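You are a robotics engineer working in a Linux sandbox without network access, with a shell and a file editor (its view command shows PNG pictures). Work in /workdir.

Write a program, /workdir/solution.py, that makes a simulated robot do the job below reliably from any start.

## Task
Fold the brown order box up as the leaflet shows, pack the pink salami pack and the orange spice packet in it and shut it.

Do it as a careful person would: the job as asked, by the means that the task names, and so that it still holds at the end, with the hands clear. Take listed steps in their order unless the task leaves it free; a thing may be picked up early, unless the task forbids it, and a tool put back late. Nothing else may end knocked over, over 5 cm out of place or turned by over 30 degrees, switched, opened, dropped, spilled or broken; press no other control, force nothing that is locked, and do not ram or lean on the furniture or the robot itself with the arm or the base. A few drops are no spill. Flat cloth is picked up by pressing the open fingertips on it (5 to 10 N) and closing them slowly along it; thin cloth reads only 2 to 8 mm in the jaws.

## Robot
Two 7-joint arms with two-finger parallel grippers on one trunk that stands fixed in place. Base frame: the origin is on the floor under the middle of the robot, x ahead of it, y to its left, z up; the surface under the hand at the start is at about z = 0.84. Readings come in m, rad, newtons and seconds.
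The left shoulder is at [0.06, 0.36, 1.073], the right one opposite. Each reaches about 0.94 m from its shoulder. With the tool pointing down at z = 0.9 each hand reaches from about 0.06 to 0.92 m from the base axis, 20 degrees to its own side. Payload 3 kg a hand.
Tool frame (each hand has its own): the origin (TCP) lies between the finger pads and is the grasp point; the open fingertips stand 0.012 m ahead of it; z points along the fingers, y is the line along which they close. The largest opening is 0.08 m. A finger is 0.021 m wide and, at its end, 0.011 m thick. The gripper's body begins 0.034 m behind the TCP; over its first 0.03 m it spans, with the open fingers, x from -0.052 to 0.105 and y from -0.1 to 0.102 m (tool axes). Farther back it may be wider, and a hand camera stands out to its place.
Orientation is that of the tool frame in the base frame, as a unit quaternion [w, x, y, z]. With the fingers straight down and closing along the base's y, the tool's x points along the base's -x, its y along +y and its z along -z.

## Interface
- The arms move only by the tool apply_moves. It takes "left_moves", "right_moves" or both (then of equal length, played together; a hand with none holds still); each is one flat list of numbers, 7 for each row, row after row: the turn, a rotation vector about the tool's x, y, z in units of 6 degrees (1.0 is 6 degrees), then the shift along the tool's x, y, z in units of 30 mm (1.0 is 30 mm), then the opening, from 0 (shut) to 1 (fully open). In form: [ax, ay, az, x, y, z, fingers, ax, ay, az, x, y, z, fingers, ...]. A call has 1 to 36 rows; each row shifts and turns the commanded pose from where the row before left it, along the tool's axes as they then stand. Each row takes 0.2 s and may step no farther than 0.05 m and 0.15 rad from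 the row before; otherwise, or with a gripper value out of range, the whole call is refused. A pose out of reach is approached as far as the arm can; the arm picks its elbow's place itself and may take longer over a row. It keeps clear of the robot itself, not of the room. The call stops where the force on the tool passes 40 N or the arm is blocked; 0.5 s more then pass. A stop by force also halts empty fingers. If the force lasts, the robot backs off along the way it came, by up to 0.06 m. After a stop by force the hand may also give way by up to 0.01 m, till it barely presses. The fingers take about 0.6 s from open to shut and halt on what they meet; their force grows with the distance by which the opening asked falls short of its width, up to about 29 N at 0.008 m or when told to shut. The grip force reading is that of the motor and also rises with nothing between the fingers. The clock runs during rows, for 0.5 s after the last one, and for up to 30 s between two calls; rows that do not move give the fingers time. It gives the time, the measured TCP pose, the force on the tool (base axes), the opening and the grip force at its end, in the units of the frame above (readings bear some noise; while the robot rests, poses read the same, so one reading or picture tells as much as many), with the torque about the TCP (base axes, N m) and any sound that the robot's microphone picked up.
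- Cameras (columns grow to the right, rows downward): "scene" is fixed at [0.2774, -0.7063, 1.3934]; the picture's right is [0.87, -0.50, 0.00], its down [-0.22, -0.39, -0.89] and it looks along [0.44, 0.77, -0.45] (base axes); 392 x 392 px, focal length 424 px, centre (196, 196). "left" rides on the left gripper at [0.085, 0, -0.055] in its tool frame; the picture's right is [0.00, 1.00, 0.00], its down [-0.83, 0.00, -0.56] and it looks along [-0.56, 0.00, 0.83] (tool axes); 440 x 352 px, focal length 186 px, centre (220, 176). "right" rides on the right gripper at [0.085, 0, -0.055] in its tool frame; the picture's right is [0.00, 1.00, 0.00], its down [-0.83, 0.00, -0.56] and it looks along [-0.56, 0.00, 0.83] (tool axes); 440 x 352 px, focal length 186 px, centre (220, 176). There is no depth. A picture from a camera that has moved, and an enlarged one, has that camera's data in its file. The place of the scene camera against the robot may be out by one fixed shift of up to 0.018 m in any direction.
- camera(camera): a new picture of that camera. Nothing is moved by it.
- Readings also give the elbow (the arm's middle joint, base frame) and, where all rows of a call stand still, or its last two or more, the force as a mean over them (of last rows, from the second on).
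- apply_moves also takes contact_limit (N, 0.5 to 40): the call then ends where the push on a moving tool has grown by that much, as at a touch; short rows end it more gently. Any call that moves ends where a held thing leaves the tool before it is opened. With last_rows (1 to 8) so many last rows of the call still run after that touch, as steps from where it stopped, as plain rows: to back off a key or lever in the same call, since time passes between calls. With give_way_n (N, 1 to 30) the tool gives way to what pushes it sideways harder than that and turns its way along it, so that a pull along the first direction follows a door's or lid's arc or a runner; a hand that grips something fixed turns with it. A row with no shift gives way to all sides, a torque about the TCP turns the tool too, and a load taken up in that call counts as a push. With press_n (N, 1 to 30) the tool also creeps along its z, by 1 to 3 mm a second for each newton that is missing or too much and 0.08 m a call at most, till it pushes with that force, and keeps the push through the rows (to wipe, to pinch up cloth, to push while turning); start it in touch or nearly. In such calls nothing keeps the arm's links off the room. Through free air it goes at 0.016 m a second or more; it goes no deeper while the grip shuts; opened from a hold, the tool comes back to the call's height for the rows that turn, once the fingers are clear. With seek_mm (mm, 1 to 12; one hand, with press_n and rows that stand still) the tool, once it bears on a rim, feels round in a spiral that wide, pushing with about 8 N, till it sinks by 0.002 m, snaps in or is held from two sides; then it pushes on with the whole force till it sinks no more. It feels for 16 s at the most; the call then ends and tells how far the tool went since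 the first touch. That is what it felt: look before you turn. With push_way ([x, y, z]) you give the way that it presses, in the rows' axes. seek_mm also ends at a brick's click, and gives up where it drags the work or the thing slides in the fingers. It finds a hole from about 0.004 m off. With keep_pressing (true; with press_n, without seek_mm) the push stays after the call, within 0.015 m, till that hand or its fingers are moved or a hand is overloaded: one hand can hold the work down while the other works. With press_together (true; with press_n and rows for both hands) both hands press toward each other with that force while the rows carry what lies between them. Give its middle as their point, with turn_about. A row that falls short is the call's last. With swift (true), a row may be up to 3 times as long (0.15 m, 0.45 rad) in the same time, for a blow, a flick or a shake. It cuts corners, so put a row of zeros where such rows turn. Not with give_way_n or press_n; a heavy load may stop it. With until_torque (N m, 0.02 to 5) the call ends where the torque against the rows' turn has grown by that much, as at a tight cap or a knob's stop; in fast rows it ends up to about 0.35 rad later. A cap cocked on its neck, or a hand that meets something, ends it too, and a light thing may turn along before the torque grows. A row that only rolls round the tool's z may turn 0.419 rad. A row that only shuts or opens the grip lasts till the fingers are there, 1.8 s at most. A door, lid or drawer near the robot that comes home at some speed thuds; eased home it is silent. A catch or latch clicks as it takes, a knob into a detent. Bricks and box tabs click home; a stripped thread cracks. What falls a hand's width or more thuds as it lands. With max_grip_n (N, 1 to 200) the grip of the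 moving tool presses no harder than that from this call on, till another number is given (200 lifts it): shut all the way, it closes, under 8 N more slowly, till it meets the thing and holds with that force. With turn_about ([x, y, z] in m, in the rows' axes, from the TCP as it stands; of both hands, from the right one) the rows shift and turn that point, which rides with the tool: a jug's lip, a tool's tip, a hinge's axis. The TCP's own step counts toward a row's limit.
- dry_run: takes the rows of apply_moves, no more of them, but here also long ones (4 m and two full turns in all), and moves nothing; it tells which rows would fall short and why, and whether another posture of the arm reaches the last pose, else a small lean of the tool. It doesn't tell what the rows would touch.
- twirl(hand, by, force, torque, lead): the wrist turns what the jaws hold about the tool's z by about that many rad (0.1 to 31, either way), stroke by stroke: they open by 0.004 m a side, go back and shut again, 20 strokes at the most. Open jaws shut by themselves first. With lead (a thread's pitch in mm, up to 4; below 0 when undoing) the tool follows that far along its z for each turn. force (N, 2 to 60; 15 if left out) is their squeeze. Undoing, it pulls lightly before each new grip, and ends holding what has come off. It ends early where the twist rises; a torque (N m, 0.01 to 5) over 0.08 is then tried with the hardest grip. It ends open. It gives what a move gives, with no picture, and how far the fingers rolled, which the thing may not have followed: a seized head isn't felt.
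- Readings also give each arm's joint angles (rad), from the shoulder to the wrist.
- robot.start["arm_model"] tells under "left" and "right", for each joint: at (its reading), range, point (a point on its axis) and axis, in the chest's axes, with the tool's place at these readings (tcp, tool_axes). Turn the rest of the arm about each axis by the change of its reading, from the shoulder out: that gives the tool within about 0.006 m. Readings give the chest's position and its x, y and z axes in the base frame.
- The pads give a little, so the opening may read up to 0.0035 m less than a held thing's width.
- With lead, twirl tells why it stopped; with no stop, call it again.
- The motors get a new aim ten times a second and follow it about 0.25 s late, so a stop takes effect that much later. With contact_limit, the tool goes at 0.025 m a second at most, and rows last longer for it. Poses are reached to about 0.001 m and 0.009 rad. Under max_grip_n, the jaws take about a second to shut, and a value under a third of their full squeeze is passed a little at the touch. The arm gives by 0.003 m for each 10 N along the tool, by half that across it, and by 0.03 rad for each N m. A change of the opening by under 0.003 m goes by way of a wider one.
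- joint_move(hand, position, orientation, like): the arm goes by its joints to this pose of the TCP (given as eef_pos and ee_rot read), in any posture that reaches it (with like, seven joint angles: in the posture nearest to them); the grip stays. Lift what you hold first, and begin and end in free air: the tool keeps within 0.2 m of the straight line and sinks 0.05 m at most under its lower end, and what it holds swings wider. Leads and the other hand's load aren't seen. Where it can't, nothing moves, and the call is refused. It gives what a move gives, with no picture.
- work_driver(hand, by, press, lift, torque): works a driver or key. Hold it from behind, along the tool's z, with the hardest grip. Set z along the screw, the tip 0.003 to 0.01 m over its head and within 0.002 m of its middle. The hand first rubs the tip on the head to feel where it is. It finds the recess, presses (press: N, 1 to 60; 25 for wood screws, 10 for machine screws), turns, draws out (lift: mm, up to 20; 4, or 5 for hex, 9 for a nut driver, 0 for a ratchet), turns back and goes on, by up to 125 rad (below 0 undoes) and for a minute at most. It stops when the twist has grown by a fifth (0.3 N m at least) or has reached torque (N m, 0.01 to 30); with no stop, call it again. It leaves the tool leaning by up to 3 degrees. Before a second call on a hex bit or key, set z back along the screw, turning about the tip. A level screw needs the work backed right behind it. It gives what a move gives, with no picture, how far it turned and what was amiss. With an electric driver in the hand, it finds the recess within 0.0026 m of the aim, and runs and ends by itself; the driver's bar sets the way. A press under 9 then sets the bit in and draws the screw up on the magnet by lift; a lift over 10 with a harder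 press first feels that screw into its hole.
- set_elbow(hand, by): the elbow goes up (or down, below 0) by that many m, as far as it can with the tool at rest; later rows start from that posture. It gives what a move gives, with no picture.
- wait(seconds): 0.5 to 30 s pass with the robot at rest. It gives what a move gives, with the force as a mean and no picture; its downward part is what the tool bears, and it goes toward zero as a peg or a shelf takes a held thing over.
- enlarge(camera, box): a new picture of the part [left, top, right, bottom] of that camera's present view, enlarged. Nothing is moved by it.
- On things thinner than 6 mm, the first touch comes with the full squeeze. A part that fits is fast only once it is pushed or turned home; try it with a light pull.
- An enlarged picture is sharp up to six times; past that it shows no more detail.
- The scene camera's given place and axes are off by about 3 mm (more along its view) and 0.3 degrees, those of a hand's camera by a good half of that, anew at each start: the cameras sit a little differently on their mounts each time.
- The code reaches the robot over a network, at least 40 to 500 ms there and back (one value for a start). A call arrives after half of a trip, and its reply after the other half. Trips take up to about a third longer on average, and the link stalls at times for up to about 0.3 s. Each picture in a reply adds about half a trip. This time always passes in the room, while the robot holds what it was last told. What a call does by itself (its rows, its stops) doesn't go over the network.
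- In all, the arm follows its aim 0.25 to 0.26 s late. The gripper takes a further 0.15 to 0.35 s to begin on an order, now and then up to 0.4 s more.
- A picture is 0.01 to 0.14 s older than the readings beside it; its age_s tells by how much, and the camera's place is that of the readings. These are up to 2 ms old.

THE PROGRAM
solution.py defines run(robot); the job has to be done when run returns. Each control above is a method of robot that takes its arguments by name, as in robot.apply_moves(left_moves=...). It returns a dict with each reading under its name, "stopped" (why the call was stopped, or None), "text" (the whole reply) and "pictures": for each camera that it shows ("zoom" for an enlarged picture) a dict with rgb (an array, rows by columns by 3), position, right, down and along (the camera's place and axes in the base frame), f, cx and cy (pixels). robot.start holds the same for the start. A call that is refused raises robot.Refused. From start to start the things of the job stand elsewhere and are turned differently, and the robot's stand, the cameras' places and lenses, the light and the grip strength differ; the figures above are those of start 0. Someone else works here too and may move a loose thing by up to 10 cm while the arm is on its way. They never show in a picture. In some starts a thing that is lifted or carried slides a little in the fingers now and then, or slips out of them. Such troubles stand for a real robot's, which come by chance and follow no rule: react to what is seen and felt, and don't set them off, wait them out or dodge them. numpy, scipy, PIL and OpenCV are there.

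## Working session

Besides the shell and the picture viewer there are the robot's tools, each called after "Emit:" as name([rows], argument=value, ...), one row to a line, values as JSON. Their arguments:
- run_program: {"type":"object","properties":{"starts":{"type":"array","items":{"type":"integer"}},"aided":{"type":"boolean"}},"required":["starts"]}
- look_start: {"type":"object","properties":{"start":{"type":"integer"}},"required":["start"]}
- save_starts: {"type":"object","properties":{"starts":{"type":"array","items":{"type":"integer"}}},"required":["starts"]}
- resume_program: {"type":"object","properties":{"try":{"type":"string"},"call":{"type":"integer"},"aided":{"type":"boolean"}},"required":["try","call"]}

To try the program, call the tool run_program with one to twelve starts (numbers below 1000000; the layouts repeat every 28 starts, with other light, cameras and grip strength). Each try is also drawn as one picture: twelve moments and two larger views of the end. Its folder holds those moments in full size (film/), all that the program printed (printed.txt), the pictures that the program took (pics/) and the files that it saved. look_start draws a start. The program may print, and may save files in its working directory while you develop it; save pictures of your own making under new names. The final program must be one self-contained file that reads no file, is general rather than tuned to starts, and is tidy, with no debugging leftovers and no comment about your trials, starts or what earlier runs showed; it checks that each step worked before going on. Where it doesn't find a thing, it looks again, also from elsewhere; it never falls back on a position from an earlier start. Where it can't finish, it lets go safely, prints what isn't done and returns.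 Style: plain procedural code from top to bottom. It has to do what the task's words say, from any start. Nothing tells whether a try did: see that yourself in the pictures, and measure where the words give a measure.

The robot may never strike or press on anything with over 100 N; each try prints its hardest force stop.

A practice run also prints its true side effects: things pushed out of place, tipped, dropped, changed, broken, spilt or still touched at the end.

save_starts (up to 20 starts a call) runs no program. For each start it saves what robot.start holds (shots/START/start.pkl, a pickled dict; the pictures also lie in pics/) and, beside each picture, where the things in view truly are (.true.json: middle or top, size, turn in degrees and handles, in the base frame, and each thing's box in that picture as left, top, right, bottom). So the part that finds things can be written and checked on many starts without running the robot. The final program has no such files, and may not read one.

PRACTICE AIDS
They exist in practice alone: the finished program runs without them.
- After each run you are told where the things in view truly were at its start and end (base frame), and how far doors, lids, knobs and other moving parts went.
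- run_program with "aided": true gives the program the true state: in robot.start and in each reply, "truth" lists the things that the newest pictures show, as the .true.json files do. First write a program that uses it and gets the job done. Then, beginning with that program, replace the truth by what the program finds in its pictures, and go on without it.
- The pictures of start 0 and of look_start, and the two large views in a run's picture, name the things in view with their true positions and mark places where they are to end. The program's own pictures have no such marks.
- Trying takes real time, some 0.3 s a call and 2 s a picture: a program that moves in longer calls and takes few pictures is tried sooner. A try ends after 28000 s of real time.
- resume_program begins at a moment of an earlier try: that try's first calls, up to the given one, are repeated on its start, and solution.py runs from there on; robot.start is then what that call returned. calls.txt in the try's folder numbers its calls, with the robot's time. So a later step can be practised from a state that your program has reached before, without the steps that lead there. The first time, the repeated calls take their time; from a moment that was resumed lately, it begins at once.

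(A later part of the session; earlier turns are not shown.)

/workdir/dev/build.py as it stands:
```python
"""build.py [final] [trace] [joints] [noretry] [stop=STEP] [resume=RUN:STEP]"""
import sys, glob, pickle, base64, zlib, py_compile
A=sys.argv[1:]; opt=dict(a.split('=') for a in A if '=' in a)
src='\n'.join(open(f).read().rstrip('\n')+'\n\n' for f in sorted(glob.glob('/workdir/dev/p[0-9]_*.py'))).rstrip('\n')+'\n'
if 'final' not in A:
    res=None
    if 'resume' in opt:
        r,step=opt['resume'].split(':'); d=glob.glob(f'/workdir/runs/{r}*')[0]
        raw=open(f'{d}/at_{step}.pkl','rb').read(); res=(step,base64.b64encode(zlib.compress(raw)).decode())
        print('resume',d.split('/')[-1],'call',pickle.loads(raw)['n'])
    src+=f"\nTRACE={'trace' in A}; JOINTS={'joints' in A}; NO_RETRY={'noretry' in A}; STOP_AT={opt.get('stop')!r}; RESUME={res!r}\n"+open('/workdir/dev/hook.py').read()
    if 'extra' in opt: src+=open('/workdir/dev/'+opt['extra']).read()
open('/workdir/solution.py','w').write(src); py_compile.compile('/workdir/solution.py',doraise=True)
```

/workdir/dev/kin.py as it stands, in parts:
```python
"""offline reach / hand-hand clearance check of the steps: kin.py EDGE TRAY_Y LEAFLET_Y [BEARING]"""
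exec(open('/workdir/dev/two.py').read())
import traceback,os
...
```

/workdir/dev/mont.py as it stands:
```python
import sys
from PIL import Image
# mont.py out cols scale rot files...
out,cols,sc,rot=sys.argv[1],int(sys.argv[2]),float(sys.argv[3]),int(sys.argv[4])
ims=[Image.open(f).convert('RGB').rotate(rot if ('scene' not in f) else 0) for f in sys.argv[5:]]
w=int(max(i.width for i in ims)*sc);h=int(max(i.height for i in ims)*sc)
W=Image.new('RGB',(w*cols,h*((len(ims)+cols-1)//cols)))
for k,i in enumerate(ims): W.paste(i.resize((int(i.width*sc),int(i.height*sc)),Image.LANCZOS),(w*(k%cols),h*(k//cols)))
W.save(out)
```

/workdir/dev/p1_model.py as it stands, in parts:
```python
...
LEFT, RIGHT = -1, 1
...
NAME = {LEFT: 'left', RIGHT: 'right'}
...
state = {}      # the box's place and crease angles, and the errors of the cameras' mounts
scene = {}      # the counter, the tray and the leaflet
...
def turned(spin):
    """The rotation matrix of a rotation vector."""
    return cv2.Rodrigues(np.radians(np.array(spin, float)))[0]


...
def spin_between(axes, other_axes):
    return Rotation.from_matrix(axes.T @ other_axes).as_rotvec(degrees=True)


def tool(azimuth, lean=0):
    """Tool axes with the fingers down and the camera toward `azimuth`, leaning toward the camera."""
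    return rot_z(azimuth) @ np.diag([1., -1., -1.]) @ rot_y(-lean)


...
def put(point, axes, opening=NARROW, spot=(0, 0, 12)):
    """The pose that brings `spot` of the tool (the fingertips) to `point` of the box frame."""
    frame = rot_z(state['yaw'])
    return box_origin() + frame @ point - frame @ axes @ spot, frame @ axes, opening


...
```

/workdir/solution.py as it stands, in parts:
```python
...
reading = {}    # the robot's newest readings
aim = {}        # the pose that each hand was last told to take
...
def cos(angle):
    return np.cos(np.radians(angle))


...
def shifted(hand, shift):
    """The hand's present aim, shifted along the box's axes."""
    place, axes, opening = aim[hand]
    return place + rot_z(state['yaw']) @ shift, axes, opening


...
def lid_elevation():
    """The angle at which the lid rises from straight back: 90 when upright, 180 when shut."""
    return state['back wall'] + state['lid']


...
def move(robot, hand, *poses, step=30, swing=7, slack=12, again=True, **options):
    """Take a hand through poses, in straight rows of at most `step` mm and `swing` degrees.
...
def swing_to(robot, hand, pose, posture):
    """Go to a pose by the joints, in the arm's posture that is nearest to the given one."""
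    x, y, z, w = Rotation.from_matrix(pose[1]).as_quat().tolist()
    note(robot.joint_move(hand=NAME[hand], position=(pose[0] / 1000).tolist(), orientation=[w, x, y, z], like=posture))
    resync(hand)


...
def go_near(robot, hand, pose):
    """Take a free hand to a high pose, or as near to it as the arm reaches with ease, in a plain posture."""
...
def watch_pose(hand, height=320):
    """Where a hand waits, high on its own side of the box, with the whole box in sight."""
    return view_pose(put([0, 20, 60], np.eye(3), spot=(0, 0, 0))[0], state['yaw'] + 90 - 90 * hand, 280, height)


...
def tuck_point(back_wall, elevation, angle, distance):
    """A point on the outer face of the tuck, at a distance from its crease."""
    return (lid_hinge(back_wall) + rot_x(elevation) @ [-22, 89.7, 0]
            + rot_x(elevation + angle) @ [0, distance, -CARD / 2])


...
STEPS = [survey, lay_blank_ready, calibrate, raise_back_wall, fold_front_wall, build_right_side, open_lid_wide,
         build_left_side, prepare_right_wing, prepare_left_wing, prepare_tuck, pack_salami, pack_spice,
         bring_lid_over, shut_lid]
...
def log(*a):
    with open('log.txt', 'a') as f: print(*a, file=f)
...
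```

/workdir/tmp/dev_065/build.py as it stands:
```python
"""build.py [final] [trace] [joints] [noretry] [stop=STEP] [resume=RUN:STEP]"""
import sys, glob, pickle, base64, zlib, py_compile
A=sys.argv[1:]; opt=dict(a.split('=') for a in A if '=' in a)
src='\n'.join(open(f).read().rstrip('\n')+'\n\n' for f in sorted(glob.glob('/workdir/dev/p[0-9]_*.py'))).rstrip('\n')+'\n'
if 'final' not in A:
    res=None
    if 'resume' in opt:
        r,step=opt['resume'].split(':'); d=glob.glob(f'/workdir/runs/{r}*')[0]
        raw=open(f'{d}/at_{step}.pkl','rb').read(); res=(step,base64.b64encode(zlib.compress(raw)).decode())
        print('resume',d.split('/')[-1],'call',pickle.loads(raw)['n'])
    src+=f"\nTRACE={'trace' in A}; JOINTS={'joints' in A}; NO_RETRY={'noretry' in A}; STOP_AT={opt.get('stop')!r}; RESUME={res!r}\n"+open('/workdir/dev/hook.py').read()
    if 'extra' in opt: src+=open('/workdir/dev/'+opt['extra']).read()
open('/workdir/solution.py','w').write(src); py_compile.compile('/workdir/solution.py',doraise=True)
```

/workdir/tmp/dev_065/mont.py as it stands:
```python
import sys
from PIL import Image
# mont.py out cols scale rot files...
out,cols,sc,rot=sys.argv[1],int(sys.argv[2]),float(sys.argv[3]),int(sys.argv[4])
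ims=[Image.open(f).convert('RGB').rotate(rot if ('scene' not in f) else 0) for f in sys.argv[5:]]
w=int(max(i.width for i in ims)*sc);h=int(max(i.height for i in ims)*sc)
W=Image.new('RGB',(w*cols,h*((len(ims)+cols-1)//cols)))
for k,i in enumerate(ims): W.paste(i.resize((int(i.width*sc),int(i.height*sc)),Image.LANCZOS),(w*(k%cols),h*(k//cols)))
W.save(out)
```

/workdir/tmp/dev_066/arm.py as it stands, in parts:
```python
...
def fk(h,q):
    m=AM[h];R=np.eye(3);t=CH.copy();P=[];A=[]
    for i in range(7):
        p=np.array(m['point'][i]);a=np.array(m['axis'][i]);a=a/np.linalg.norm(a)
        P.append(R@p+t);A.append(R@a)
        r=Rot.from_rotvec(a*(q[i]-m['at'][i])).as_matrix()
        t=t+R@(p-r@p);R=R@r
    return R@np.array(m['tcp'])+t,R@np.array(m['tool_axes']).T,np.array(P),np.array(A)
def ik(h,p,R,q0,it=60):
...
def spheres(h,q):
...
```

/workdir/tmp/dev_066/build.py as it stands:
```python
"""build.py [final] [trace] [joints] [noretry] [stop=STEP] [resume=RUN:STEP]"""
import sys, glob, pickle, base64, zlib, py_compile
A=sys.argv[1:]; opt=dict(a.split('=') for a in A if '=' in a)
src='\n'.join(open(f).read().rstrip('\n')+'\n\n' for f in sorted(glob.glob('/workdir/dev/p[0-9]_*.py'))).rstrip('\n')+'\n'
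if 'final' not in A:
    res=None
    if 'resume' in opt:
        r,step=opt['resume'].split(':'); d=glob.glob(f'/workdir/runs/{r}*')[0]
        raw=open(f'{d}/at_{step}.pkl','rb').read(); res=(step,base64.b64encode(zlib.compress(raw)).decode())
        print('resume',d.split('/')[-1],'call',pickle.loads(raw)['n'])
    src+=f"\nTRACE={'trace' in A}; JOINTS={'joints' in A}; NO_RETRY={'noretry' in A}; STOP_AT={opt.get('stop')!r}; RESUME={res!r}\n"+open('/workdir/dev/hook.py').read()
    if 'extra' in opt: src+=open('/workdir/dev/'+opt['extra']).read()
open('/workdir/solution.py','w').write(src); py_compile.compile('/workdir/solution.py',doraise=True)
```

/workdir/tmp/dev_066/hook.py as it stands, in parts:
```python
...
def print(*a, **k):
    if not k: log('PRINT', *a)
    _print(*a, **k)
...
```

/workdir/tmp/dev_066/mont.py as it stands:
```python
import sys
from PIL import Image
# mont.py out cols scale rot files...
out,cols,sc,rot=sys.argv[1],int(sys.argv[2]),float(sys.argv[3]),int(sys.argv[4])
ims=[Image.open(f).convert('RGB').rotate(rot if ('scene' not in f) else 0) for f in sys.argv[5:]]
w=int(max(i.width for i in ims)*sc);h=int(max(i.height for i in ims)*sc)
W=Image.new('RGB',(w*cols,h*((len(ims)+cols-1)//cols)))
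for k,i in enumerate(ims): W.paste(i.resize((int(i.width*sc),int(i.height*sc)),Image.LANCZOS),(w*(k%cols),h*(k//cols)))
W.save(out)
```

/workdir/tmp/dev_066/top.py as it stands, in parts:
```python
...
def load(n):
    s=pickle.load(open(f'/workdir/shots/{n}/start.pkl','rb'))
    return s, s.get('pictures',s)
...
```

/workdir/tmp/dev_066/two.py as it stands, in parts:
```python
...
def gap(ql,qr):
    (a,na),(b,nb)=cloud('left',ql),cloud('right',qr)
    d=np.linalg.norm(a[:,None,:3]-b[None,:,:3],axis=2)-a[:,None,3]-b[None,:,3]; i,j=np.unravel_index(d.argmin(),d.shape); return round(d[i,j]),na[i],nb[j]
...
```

View /workdir/tmp/a.png

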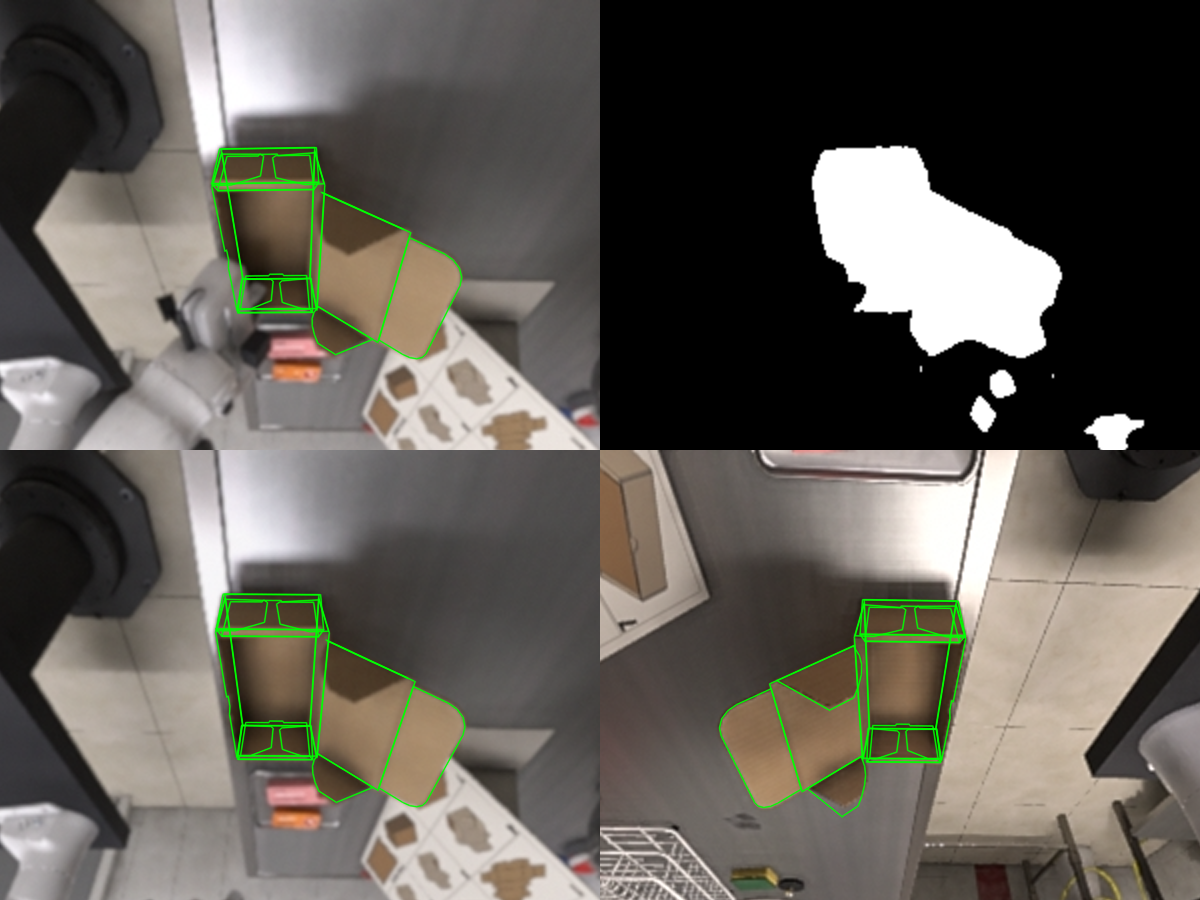

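```bash
cd /workdir; P=runs/069_start27/pics; python3 dev/mont.py tmp/b.png 3 1.4 0 $P/736_scene.png $P/738_scene.png $P/740_scene.png; cat dev/two.py | head -70
```

```text
"""hand/arm clearance between the two arms"""
import glob,sys
sys.path.insert(0,'/workdir/dev')
exec(''.join(open(f).read()+'\n' for f in sorted(glob.glob('/workdir/dev/p[1-5]_*.py'))))
import arm
BOX={'body':(-22,22,-102,102,46,120),'block':(-52,-30,-25,25,52,95),'cam':(72,110,-15,15,60,97),'stalk':(30,80,-5,5,78,110)}
def cloud(h,q):
    tp,tR,_,_=arm.fk(h,q); P=[];N=[]
    for n,b in BOX.items():
        g=np.stack(np.meshgrid(*[np.linspace(b[2*i],b[2*i+1],max(2,int((b[2*i+1]-b[2*i])/10))) for i in range(3)]),-1).reshape(-1,3)
        g[:,2]=12-g[:,2]; P.append(np.c_[g@tR.T+tp*1000,np.zeros(len(g))]); N+=[n]*len(g)
    s=arm.spheres(h,q); P.append(s[:,:4]*1000); N+=[str(x) for x in s[:,4]]
    return np.vstack(P),N
def gap(ql,qr):
    (a,na),(b,nb)=cloud('left',ql),cloud('right',qr)
    d=np.linalg.norm(a[:,None,:3]-b[None,:,:3],axis=2)-a[:,None,3]-b[None,:,3]; i,j=np.unravel_index(d.argmin(),d.shape); return round(d[i,j]),na[i],nb[j]
def solve(hand,pose,q0):
    q,e=arm.ik(NAME[hand],pose[0]/1000,pose[1],q0); assert e<3e-3,e; return q
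scene.update(height=840.,bearing=0.)
```

View /workdir/tmp/b.png

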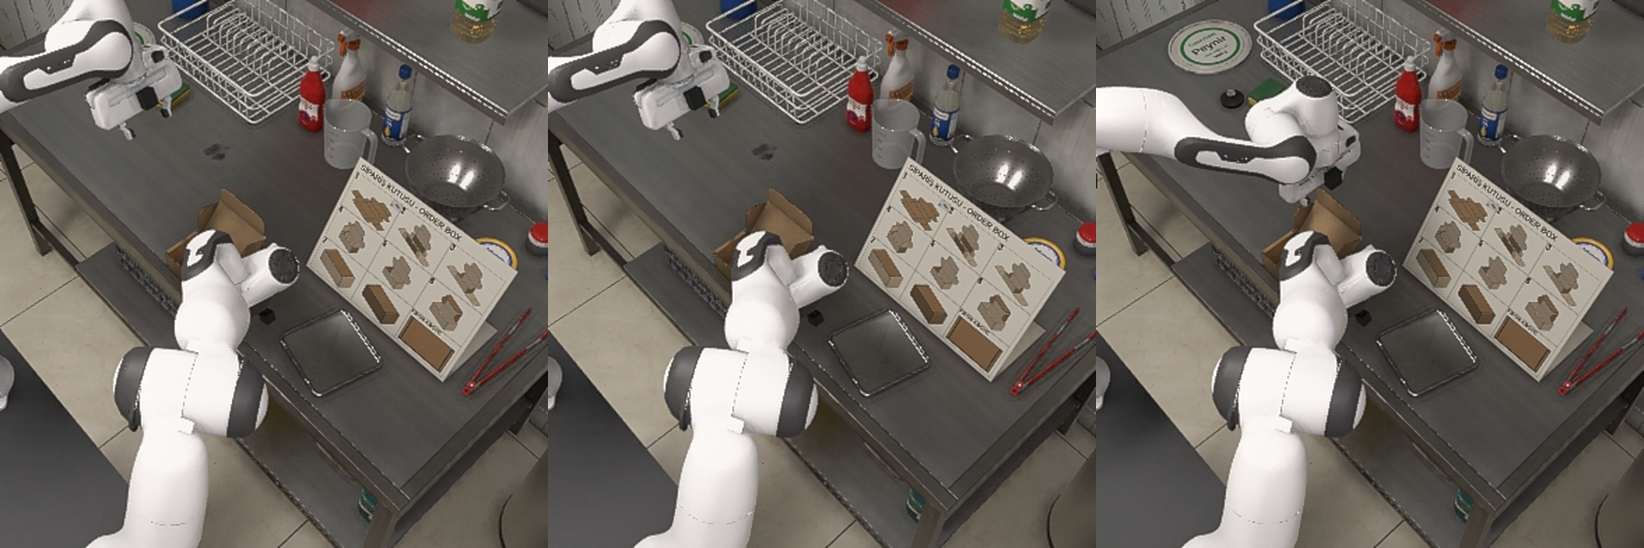

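```bash
cd /workdir; P=runs/069_start27/pics; python3 dev/mont.py tmp/b.png 3 1.4 0 $P/742_scene.png $P/744_scene.png $P/746_scene.png; cat dev/arm.py; for s in 10 14 18 25 27 3 8 0 6 7 11 15; do echo $s $(grep -E "leant" runs/069_start$s/log.txt | head -1| sed -E 's/\|.*!!//') $(grep -E "^ FIT" runs/069_start$s/log.txt | tail -3 | head -1 | cut -c1-30); done
```

```text
import numpy as np,pickle
from scipy.spatial.transform import Rotation as Rot
s=pickle.load(open('/workdir/shots/14/start.pkl','rb'));AM=s['arm_model'];CH=np.array(s['chest position'])
def fk(h,q):
    m=AM[h];R=np.eye(3);t=CH.copy();P=[];A=[]
    for i in range(7):
        p=np.array(m['point'][i]);a=np.array(m['axis'][i]);a=a/np.linalg.norm(a)
        P.append(R@p+t);A.append(R@a)
        r=Rot.from_rotvec(a*(q[i]-m['at'][i])).as_matrix()
        t=t+R@(p-r@p);R=R@r
    return R@np.array(m['tcp'])+t,R@np.array(m['tool_axes']).T,np.array(P),np.array(A)
def ik(h,p,R,q0,it=60):
    q=np.array(q0,float);lim=np.array(AM[h]['range'])
    for k in range(it):
        tp,tR,P,A=fk(h,q)
        e=np.r_[p-tp,0.3*Rot.from_matrix(R@tR.T).as_rotvec()]
        if np.linalg.norm(e)<2e-4: break
        J=np.r_[np.cross(A,tp-P).T,0.3*A.T]
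        n=np.linalg.norm(e); e=e*min(1,0.05/n)
        q=np.clip(q+J.T@np.linalg.solve(J@J.T+1e-4*np.eye(6),e),lim[:,0],lim[:,1])
    tp,tR,P,A=fk(h,q)
    return q,np.linalg.norm(np.r_[p-tp,0.3*Rot.from_matrix(R@tR.T).as_rotvec()])
def spheres(h,q):
    tp,tR,P,A=fk(h,q);out=[]
    f=A[4]*np.sign(A[4]@(P[4]-P[3]));b=A[5]*(1 if h=='right' else -1);z=tR[:,2]
    def cap(a,c,r,name):
        for t in np.linspace(0,1,max(2,int(np.linalg.norm(c-a)/0.015))): out.append((*(a+(c-a)*t),r,name))
    cap(P[3]-.06*A[3],P[3]+.06*A[3],.06,4);cap(P[4]-.31*f,P[4]-.21*f,.06,5)
    cap(P[4]-.2*f+.07*b,P[4]-.04*f+.08*b,.03,5.5);cap(P[4]+.07*b,P[4]+.071*b,.05,5.7)
    cap(P[4]-.01*b,P[4]+.05*b,.05,6);cap(tp-.26*z,tp-.14*z,.045,7)
    return np.array(out)
def gap(ql,qr):
    a=spheres('left',ql);b=spheres('right',qr)
    d=np.linalg.norm(a[:,None,:3]-b[None,:,:3],axis=2)-a[:,None,3]-b[None,:,3]
    i,j=np.unravel_index(d.argmin(),d.shape);return d[i,j]*1000,a[i,4],b[j,4]
10 753 push_lid_over:1455 L -21,3,170.5 F-0,1,0 w79.9 ['the left forearm leant on something, up to 7 N'] FIT28 lr 616,119,-90.5 FW=87
14 753 push_lid_over:1455 L -23,6,169.0 F-0,0,1 w80.0 ['the left forearm leant on something, up to 5 N'] FIT29 lr 588,176,-89.8 FW=87
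18 751 push_lid_over:1455 L -22,2,171.2 F0,-0,-0 w80.1 ['the left forearm leant on something, up to 9 N'] FIT31 lr 579,192,-84.8 FW=90
25 774 push_lid_over:1455 L -23,4,169.2 F0,-0,-0 w80.0 ['the left forearm leant on something, up to 15 N'] FIT30 lr 588,194,-91.0 FW=88
27 740 push_lid_over:1455 L -23,2,169.1 F-0,1,-0 w80.1 ['the left forearm leant on something, up to 16 N'] FIT31 lr 587,175,-88.6 FW=87
3 762 push_lid_over:1455 L -22,2,170.9 F-1,0,1 w80.1 ['the left forearm leant on something, up to 8 N'] FIT30 lr 578,178,-88.0 FW=87
8 642 fold_wing:1276 L -77,55,116.7 F-3,2,2 w2.0 ['the right wrist leant on something, up to 10 N'] FIT31 lr 579,218,-88.1 FW=87
0 FIT30 lr 580,179,-88.6 FW=87
6 FIT30 lr 611,175,-88.3 FW=88
7 FIT31 lr 612,158,-88.1 FW=88
11 FIT27 lr 596,183,-90.4 FW=87
15 FIT28 lr 621,194,-90.2 FW=88
```

View /workdir/tmp/b.png

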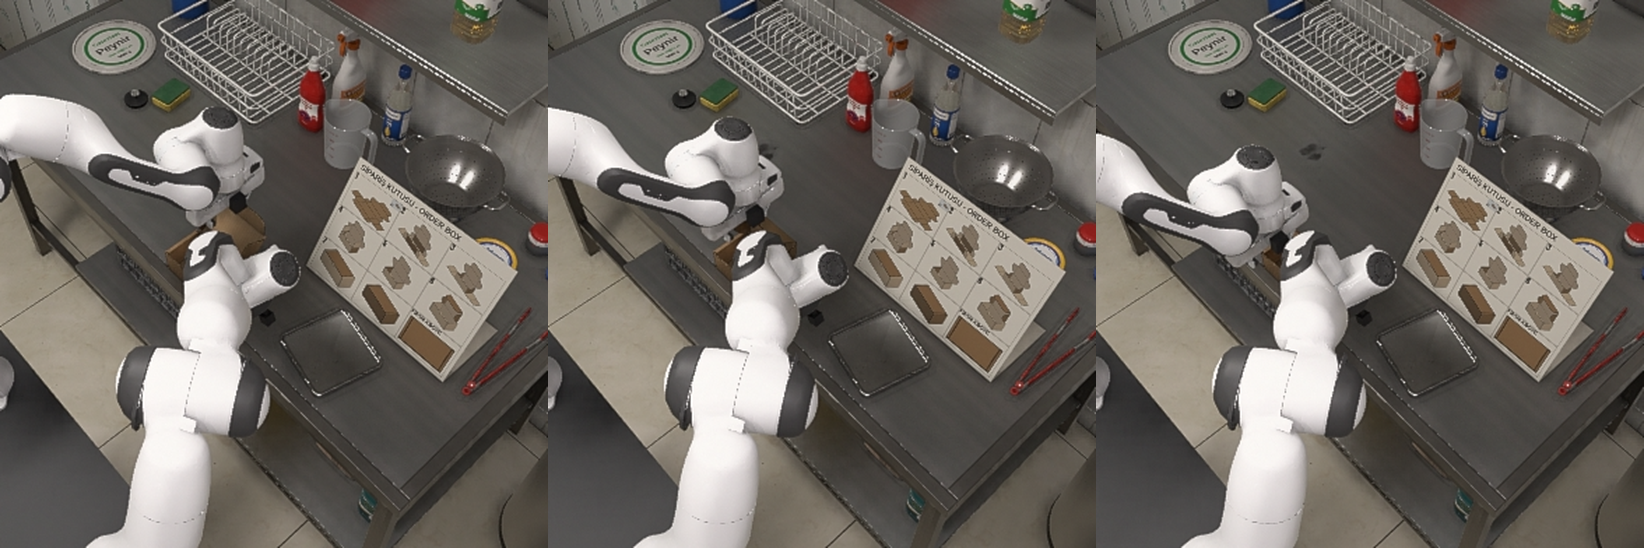

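```bash
cd /workdir; cat > tmp/g1.py <<'E'
exec(open('/workdir/dev/two.py').read())
import pickle
def path(hand,poses,q):
    out=[]
    tp,tR,_,_=arm.fk(NAME[hand],q); p0,R0=tp*1000,tR
    for p,R,_ in poses:
        n=int(max(1,np.linalg.norm(p-p0)/30,np.linalg.norm(spin_between(R0,R))/7))
        sp=spin_between(R0,R)
        for k in range(1,n+1):
            q,e=arm.ik(NAME[hand],(p0+(p-p0)*k/n)/1000,R0@turned(sp*k/n),q)
        out.append(q); p0,R0=p,R
    return out
for s in (27,25,18,0,6,15):
    d=pickle.load(open(f'runs/069_start{s}/at_shut_lid.pkl','rb')); state.update(d['state']); scene.update(d['scene'])
    ql,qr=d['reading'][LEFT]['joints'],d['reading'][RIGHT]['joints']
    print(s,np.round(ql,1),np.round(qr,1))
    for rl,ll in ((35,0),(45,0),(35,10),(40,8)):
        r=path(RIGHT,[put([u,-6,z],tool(0,rl),56,(3,0,12)) for u,z in ((150,130),(90,80),(87,63))],qr)[-1]
        L=path(LEFT,[put([-22,v,z],tool(180,ll)) for v,z in ((90,215),(90,143),(50,165),(2,170),(-35,160),(-67,138),(-100,76),(10,95),(-19,58))],ql)
        print('  ',rl,ll,[gap(q,r)[0] for q in L],min(gap(q,r) for q in L))
E
python3 tmp/g1.py
```

```text
27 [-0.2 -0.1  0.1  1.8  0.4  1.4 -1.7] [ 0.4  0.2  0.1  1.6  0.3  1.2 -1.2]
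   35 0 [109, 68, 66, 67, 69, 66, 61, 38, 42] (38, '5.7', '5.7')
   45 0 [116, 78, 82, 89, 91, 76, 70, 56, 55] (55, 'block', 'block')
   35 10 [125, 91, 89, 86, 85, 78, 68, 55, 52] (52, '5.7', '5.7')
   40 8 [128, 89, 90, 91, 93, 81, 71, 58, 58] (58, 'block', 'block')
25 [ 0.1 -0.  -0.2  1.8  0.4  1.5 -1.8] [ 0.4  0.2  0.1  1.6  0.3  1.2 -1.1]
   35 0 [111, 68, 66, 65, 67, 66, 61, 30, 30] (30, '5.7', '5.7')
   45 0 [112, 70, 74, 82, 89, 76, 70, 50, 55] (50, '5.7', '5.7')
   35 10 [133, 93, 91, 87, 85, 78, 68, 50, 42] (42, '5.7', '5.7')
   40 8 [130, 88, 88, 88, 89, 81, 71, 52, 49] (49, '5.7', '5.7')
18 [-0.2 -0.1  0.1  1.8  0.4  1.4 -1.8] [ 0.4  0.2  0.1  1.5  0.3  1.2 -1.2]
   35 0 [112, 70, 68, 67, 68, 66, 61, 38, 42] (38, '5.7', '5.7')
   45 0 [117, 78, 81, 87, 91, 76, 70, 56, 55] (55, 'block', 'block')
   35 10 [129, 93, 91, 88, 85, 78, 68, 55, 50] (50, '5.7', '5.7')
   40 8 [131, 91, 91, 91, 91, 81, 71, 58, 58] (58, 'block', 'block')
0 [-0.1 -0.1 -0.   1.9  0.4  1.4 -1.7] [-0.3  0.3  0.9  1.6  0.1  1.2 -1.1]
   35 0 [124, 82, 80, 83, 77, 66, 61, 43, 42] (42, 'block', 'block')
   45 0 [138, 91, 94, 98, 91, 76, 70, 56, 55] (55, 'block', 'block')
   35 10 [136, 93, 93, 96, 90, 78, 68, 55, 54] (54, 'block', 'block')
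   40 8 [140, 96, 98, 101, 95, 81, 71, 58, 58] (58, 'block', 'block')
6 [-0.2  0.   0.1  1.7  0.4  1.4 -1.7] [-0.   0.3  0.6  1.5  0.2  1.2 -1.1]
   35 0 [124, 82, 80, 83, 77, 66, 61, 43, 42] (42, 'block', 'block')
   45 0 [137, 91, 94, 98, 91, 76, 70, 56, 55] (55, 'block', 'block')
   35 10 [136, 93, 93, 96, 90, 78, 68, 55, 54] (54, 'block', 'block')
   40 8 [140, 96, 98, 101, 95, 81, 71, 58, 58] (58, 'block', 'block')
15 [-0.2  0.1  0.1  1.7  0.4  1.5 -1.8] [ 0.4  0.3  0.1  1.4  0.3  1.3 -1.1]
   35 0 [116, 75, 72, 70, 69, 66, 61, 38, 40] (38, '5.7', '5.7')
   45 0 [121, 81, 83, 87, 91, 76, 70, 56, 55] (55, 'block', 'block')
   35 10 [135, 93, 93, 91, 87, 78, 68, 55, 52] (52, '5.7', '5.7')
   40 8 [137, 96, 95, 94, 93, 81, 71, 58, 58] (58, 'block', 'block')
```

```bash
cd /workdir; cat > tmp/g2.py <<'E'
exec(open('/workdir/tmp/g1.py').read().split('for s in')[0])
import json
s=27
d=pickle.load(open(f'runs/069_start{s}/at_bring_lid_over.pkl','rb')); state.update(d['state']); scene.update(d['scene'])
f=pickle.load(open(f'runs/069_start{s}/fit027.pkl','rb')); state.update(f['after'])
ql,qr=f['reading'][LEFT]['joints'],f['reading'][RIGHT]['joints']; print(np.round(ql,2),np.round(qr,2))
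r=path(RIGHT,[put([u,-6,z],tool(0,35),56,(3,0,12)) for u,z in ((150,130),(90,80),(87,63))],qr)[-1]
L=path(LEFT,[put([-22,v,z],tool(180)) for v,z in ((90,215),(87,145),(50,165),(2,170),(-35,160),(-67,138))],ql)
print(np.round(r,2),[np.round(q,2) for q in L])
ims=[]
for n,q in ((742,L[1]),(744,L[3]),(746,L[5])):
    c=json.load(open(f'runs/069_start{s}/pics/{n}_scene.json')); im=cv2.resize(cv2.imread(f'runs/069_start{s}/pics/{n}_scene.png'),None,fx=3,fy=3,interpolation=cv2.INTER_CUBIC)
    A=np.array([c['right'],c['down'],c['along']])
    for h,qq,col in (('left',q,(0,0,255)),('right',r,(0,160,0))):
        for x,y,z,rad,name in arm.spheres(h,qq)[::2]:
            l=A@(np.array([x,y,z])-c['position']); cv2.circle(im,(int(3*(196+c['f']*l[0]/l[2])),int(3*(196+c['f']*l[1]/l[2]))),int(3*c['f']*rad/l[2]),col,1)
    ims.append(im[150:950,100:750]); print(gap(q,r))
cv2.imwrite('tmp/b.png',np.hstack(ims))
E
python3 tmp/g2.py
```

```text
[-0.44 -0.06  0.31  1.83  0.39  1.43 -1.75] [ 0.44  0.15  0.06  1.61  0.34  1.22 -1.19]
[ 0.47  0.5   0.2   1.9   0.85  0.54 -1.65] [array([-0.16,  0.3 ,  0.47,  1.72, -0.15,  1.16, -1.2 ]), array([-0.15,  0.36,  0.46,  1.82, -0.19,  1.  , -1.17]), array([-0.18,  0.23,  0.49,  1.95, -0.13,  0.99, -1.19]), array([-0.2 ,  0.07,  0.51,  2.12, -0.04,  0.96, -1.22]), array([-0.2 , -0.02,  0.53,  2.26,  0.02,  0.91, -1.24]), array([-0.19, -0.08,  0.54,  2.38,  0.06,  0.83, -1.25])]
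(70, '5.7', '5.7')
(67, '5.7', '5.7')
(66, 'block', 'block')
```

View /workdir/tmp/b.png

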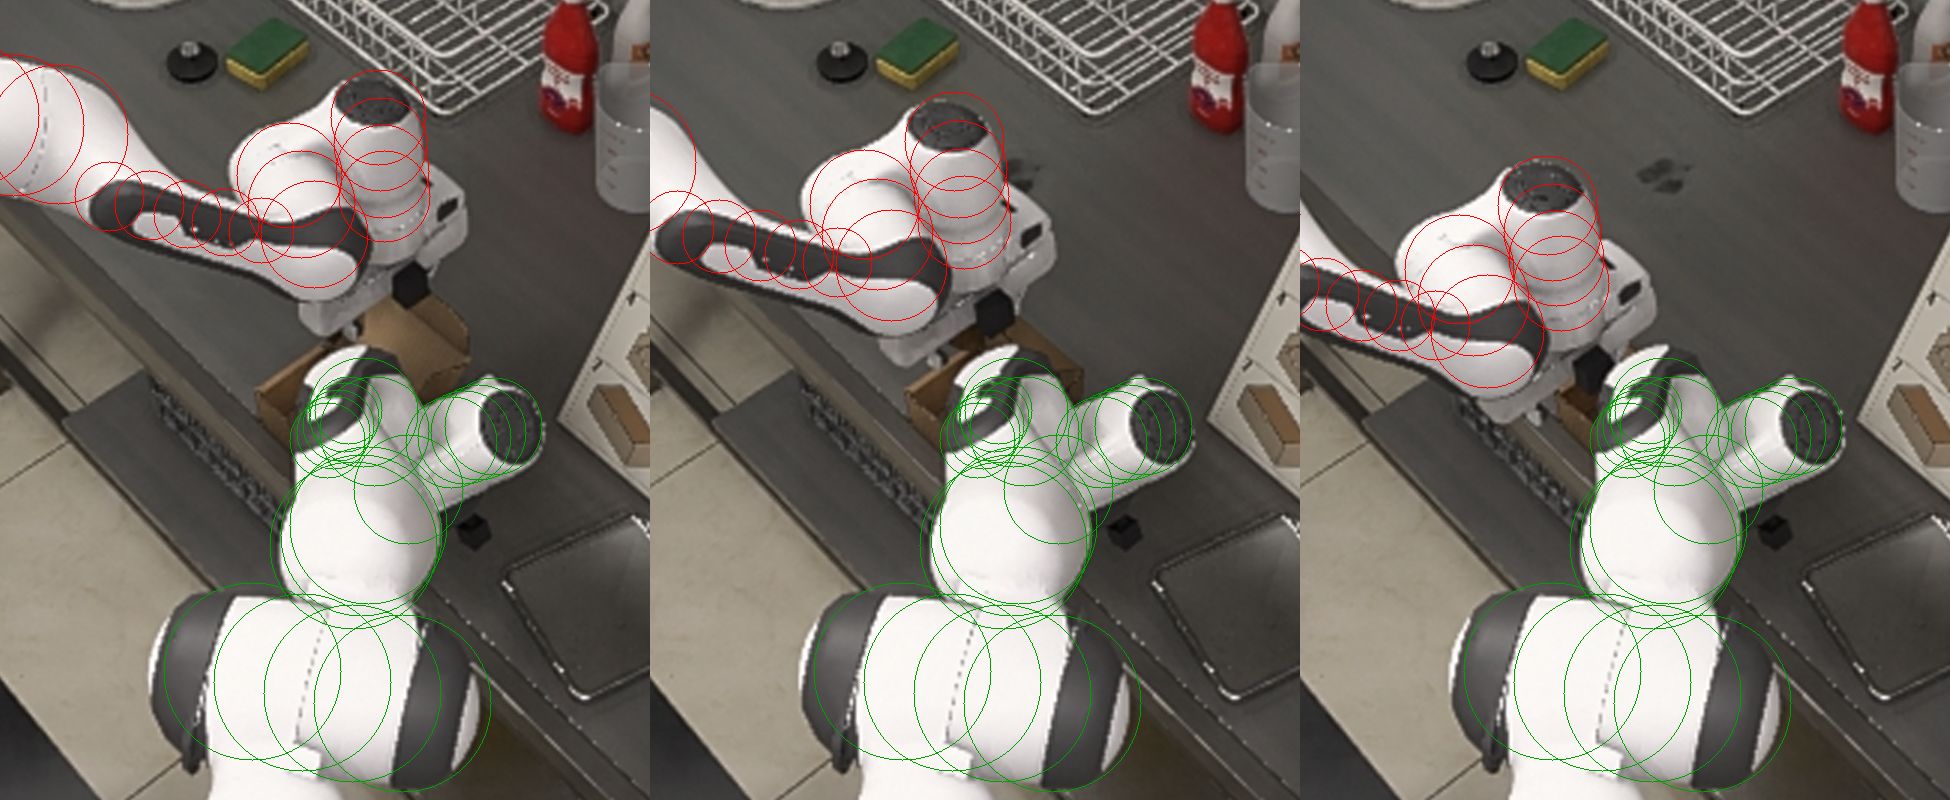

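```bash
cd /workdir; grep -E "leant" runs/06[0-9]_*/log.txt runs/05[5-9]_*/log.txt | sed -E "s/runs\///; s/\/log.txt:/ /; s/ \|.*!! / /" | cut -c1-170 | tail -50
```

```text
065_start8  639 fold_wing:1212 L -78,57,117.6 F-1,1,1 w2.2 q1.4,0.4,-1.3,2.3,0.7,0.5,-0.3 ['the left forearm leant on something, up to 4 N']
066_start2  757 push_lid_over:1373 L -23,-71,135.1 F-1,0,1 w80.0  ['the left forearm leant on something, up to 18 N', 'stopped in row 4 (right hand): the force on the too
066_start9  587 fold_wing:1219 L -79,57,115.3 F-1,0,0 w2.5  ['the right wrist leant on something, up to 4 N']
066_start9  589 fold_wing:1220 L -77,57,114.9 F-2,0,1 w12.6  ['the right wrist leant on something, up to 6 N']
066_start9  591 fold_wing:1221 L -32,75,120.8 F-2,-0,-0 w55.7  ['the right wrist leant on something, up to 5 N']
066_start9  725 push_lid_over:1373 L -23,-79,124.2 F1,0,1 w79.9  ['the left forearm leant on something, up to 25 N', 'stopped in row 6 (right hand): the force on the tool
067_start19  822 push_lid_over:1414 L -20,5,169.8 F-1,1,1 w79.8 q-0.3,0.1,0.6,2.1,-0.0,1.0,-1.2 ['the left forearm leant on something, up to 6 N']
067_start20  760 push_lid_over:1414 L -23,4,169.3 F0,0,1 w79.8 q0.1,0.0,0.2,2.2,-0.0,0.9,-1.2 ['the left forearm leant on something, up to 9 N']
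067_start20  789 guide_tuck_in:1437 L -22,12,94.8 F-0,-2,1 w80.1 q-0.5,0.2,0.8,2.3,-0.3,0.7,-1.0 ['the left forearm leant on something, up to 7 N']
067_start24  871 guide_tuck_in:1437 L -22,10,96.5 F-0,-2,1 w79.8 q-0.5,0.2,0.8,2.3,-0.3,0.7,-1.1 ['the left forearm leant on something, up to 5 N']
067_start27  757 push_lid_over:1414 L -23,4,169.4 F0,1,1 w80.3 q-0.2,0.1,0.5,2.1,-0.1,1.0,-1.3 ['the left forearm leant on something, up to 10 N']
067_start27  786 guide_tuck_in:1437 L -22,13,94.3 F1,-3,2 w79.8 q-0.5,0.2,0.8,2.2,-0.3,0.7,-1.1 ['the left forearm leant on something, up to 10 N']
067_start9  746 guide_tuck_in:1437 L -22,11,96.0 F1,-2,2 w79.9 q-0.8,0.2,1.0,2.3,-0.4,0.7,-1.1 ['the left forearm leant on something, up to 16 N']
069_start10  753 push_lid_over:1455 L -21,3,170.5 F-0,1,0 w79.9  ['the left forearm leant on something, up to 7 N']
069_start14  753 push_lid_over:1455 L -23,6,169.0 F-0,0,1 w80.0  ['the left forearm leant on something, up to 5 N']
069_start18  751 push_lid_over:1455 L -22,2,171.2 F0,-0,-0 w80.1  ['the left forearm leant on something, up to 9 N']
069_start25  774 push_lid_over:1455 L -23,4,169.2 F0,-0,-0 w80.0  ['the left forearm leant on something, up to 15 N']
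069_start27  740 push_lid_over:1455 L -23,2,169.1 F-0,1,-0 w80.1  ['the left forearm leant on something, up to 16 N']
069_start3  762 push_lid_over:1455 L -22,2,170.9 F-1,0,1 w80.1  ['the left forearm leant on something, up to 8 N']
069_start8  642 fold_wing:1276 L -77,55,116.7 F-3,2,2 w2.0  ['the right wrist leant on something, up to 10 N']
069_start8  644 fold_wing:1277 L -77,56,116.7 F-1,-0,-0 w12.3  ['the right wrist leant on something, up to 11 N']
069_start8  646 fold_wing:1278 L -32,73,121.1 F-2,-1,-0 w56.1  ['the right wrist leant on something, up to 8 N']
```

```bash
cd /workdir; cp solution.py tmp/dev_069b.py; python3 - <<'E'
import pickle,numpy as np
for s,n in ((8,'at_prepare_left_wing'),(27,'at_bring_lid_over'),(25,'at_bring_lid_over')):
    d=pickle.load(open(f'runs/069_start{s}/{n}.pkl','rb')); st=d['state']
    print(s,{k:round(float(st[k]),1) for k in ('x','y','yaw','back wall','lid','tuck')},[np.round(d['reading'][h]['joints'],2).tolist() for h in (-1,1)])
E
cat > dev/x_lean.py <<'E'

def lean_test(robot):
    for (x, y, yaw) in ((585, 174, -88.9), (588, 194, -91)):
      state.update({'x': x, 'y': y, 'yaw': yaw, 'back wall': 83, 'lid': -36, 'tuck': 44})
      for rl, ll, step in ((35, 0, 30), (40, 10, 30)):
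        log('## variant', x, y, rl, ll)
        for h, q in ((LEFT, [-0.44, -0.06, 0.31, 1.83, 0.39, 1.43, -1.75]), (RIGHT, [0.44, 0.15, 0.06, 1.61, 0.34, 1.22, -1.19])):
            go_near(robot, h, watch_pose(h)); swing_to(robot, h, aim[h], q)
        def fingers(u, z): return put([u, -6, z], tool(0, rl), 56, (3, 0, 12))
        move(robot, RIGHT, fingers(150, 130), fingers(90, 80), step=40)
        move(robot, RIGHT, fingers(87, 62), step=10)
        wall, now, tuck = 83, lid_elevation(), 44
        def finger(elevation, gap=0, rise=0):
            point = tuck_point(wall, elevation, tuck + 6, np.interp(elevation - now, (0, 30, 110), (18, 26, 32)))
            return put(point + [0, gap, rise], tool(180, ll), 80, (0, 40, 12))
        gap = 14 + max(0, 36 * cos(now + tuck))
        move(robot, LEFT, finger(now, gap, 70), step=40)
        move(robot, LEFT, finger(now, gap), step=20)
        for first, last in ((now, (now + 125) / 2), ((now + 125) / 2, 125), (125, 162), (162, 105)):
            move(robot, LEFT, *[finger(elevation) for elevation in np.linspace(first, last, int(abs(last - first) / 4) + 2)])
            log('     right', np.round(reading[RIGHT]['joints'], 2), np.round(reading[RIGHT]['force']))
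        move(robot, LEFT, finger(105, 0, 40))
        move(robot, RIGHT, shifted(RIGHT, [0, 0, 12]), shifted(RIGHT, [70, 0, 90]))
STEPS[:] = [lean_test]
E
python3 dev/build.py joints noretry extra=x_lean.py
```

```text
8 {'x': 582.3, 'y': 216.4, 'yaw': -88.0, 'back wall': 87.0, 'lid': -50.7, 'tuck': 0.6} [[0.23, -0.07, -0.42, 1.83, 0.33, 1.44, -1.78], [0.04, 0.28, 0.6, 1.5, 0.16, 1.2, -1.04]]
27 {'x': 583.9, 'y': 173.0, 'yaw': -89.2, 'back wall': 81.7, 'lid': -34.5, 'tuck': 44.5} [[-0.44, -0.06, 0.31, 1.83, 0.39, 1.43, -1.75], [0.82, 0.53, 0.08, 1.23, -0.21, 1.58, -0.67]]
25 {'x': 588.3, 'y': 192.5, 'yaw': -91.1, 'back wall': 80.9, 'lid': -37.5, 'tuck': 51.8} [[0.34, -0.01, -0.49, 1.77, 0.36, 1.45, -1.79], [0.84, 0.55, 0.06, 1.2, -0.19, 1.6, -0.65]]
```

Emit:
run_program(starts=[27], aided=true)

```text
start 27: the program ran to its end; ended at 122 s after 56 calls; force stops 0; side effects: none; picture: runs/070_start27/film.png
truly, at the start (base frame, m): brown order box middle [0.614, 0.18, 0.841], turned -77.0 degrees; pink salami pack middle [0.618, -0.15, 0.853], turned -100.0 degrees; brown order box inside top [0.618, 0.181, 0.843], turned -77.0 degrees; orange spice packet middle [0.696, -0.175, 0.852], turned -109.0 degrees; small steel tray middle [0.657, -0.16, 0.846], turned -104.0 degrees; brown order box right inner wall middle [0.655, -0.002, 0.841], turned to -0.0 degrees (shut 90.0, open 0.0); brown order box left inner wall middle [0.574, 0.361, 0.841], turned to -0.0 degrees (shut 90.0, open 0.0); brown order box left wall top middle [0.581, 0.329, 0.841], turned to -0.0 degrees (shut 90.0, open 0.0); brown order box left outer wall middle [0.588, 0.296, 0.841], turned to -0.0 degrees (shut 90.0, open 0.0); brown order box right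 front ear middle [0.564, 0.061, 0.841], turned to -0.0 degrees (shut 90.0, open 0.0); brown order box right wall top middle [0.648, 0.031, 0.841], turned to -0.0 degrees (shut 90.0, open 0.0); brown order box left back ear middle [0.665, 0.299, 0.841], turned to 0.0 degrees (shut 90.0, open 0.0); brown order box left front ear middle [0.518, 0.266, 0.841], turned to -0.0 degrees (shut 90.0, open 0.0); brown order box right outer wall middle [0.64, 0.064, 0.841], turned to -0.0 degrees (shut 90.0, open 0.0); brown order box left lid wing middle [0.741, 0.31, 0.841], turned to 0.0 degrees (shut 90.0, open 0.0); brown order box back wall middle [0.69, 0.197, 0.841], turned to -0.0 degrees (shut 90.0, open 0.0)
truly, at the end (base frame, m): brown order box middle [0.614, 0.18, 0.841], turned -77.0 degrees; pink salami pack middle [0.618, -0.15, 0.853], turned -100.0 degrees; brown order box inside top [0.618, 0.181, 0.843], turned -77.0 degrees; orange spice packet middle [0.696, -0.175, 0.852], turned -109.0 degrees; brown order box right front ear middle [0.564, 0.061, 0.841], turned to -0.0 degrees (shut 90.0, open 0.0); brown order box right wall top middle [0.648, 0.031, 0.841], turned to -0.0 degrees (shut 90.0, open 0.0); brown order box right outer wall middle [0.64, 0.064, 0.841], turned to -0.0 degrees (shut 90.0, open 0.0); brown order box right inner wall middle [0.655, -0.002, 0.841], turned to -0.0 degrees (shut 90.0, open 0.0); brown order box front wall middle [0.54, 0.163, 0.841], turned to 0.0 degrees (shut 90.0, open 0.0); brown order box right back ear middle [0.711, 0.094, 0.841], turned to 0.0 degrees (shut 90.0, open 0.0); brown order box left front ear middle [0.518, 0.266, 0.841], turned to -0.0 degrees (shut 90.0, open 0.0); brown order box left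 outer wall middle [0.588, 0.296, 0.841], turned to -0.0 degrees (shut 90.0, open 0.0); brown order box left wall top middle [0.581, 0.329, 0.841], turned to -0.0 degrees (shut 90.0, open 0.0); brown order box left back ear middle [0.665, 0.299, 0.841], turned to 0.0 degrees (shut 90.0, open 0.0); brown order box back wall middle [0.69, 0.197, 0.841], turned to -0.0 degrees (shut 90.0, open 0.0); brown order box left inner wall middle [0.574, 0.361, 0.841], turned to -0.0 degrees (shut 90.0, open 0.0)
truly, parts that move: brown order box right inner wall turns from 90 (shut) to 0 (open) degrees: -0 at the start, -0 to -0 on the way, -0 at the end; brown order box left inner wall turns from 90 (shut) to 0 (open) degrees: -0 at the start, -0 to -0 on the way, -0 at the end; brown order box left wall top turns from 90 (shut) to 0 (open) degrees: -0 at the start, -0 to -0 on the way, -0 at the end; brown order box left outer wall turns from 90 (shut) to 0 (open) degrees: -0 at the start, -0 to -0 on the way, -0 at the end; brown order box right front ear turns from 90 (shut) to 0 (open) degrees: -0 at the start, -0 to -0 on the way, -0 at the end; brown order box right wall top turns from 90 (shut) to 0 (open) degrees: -0 at the start, -0 to -0 on the way, -0 at the end; brown order box left back ear turns from 90 (shut) to 0 (open) degrees: 0 at the start, 0 to 0 on the way, 0 at the end; brown order box left front ear turns from 90 (shut) to 0 (open) degrees: -0 at the start, -0 to -0 on the way, -0 at the end
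The box is folded, packed and shut.
```

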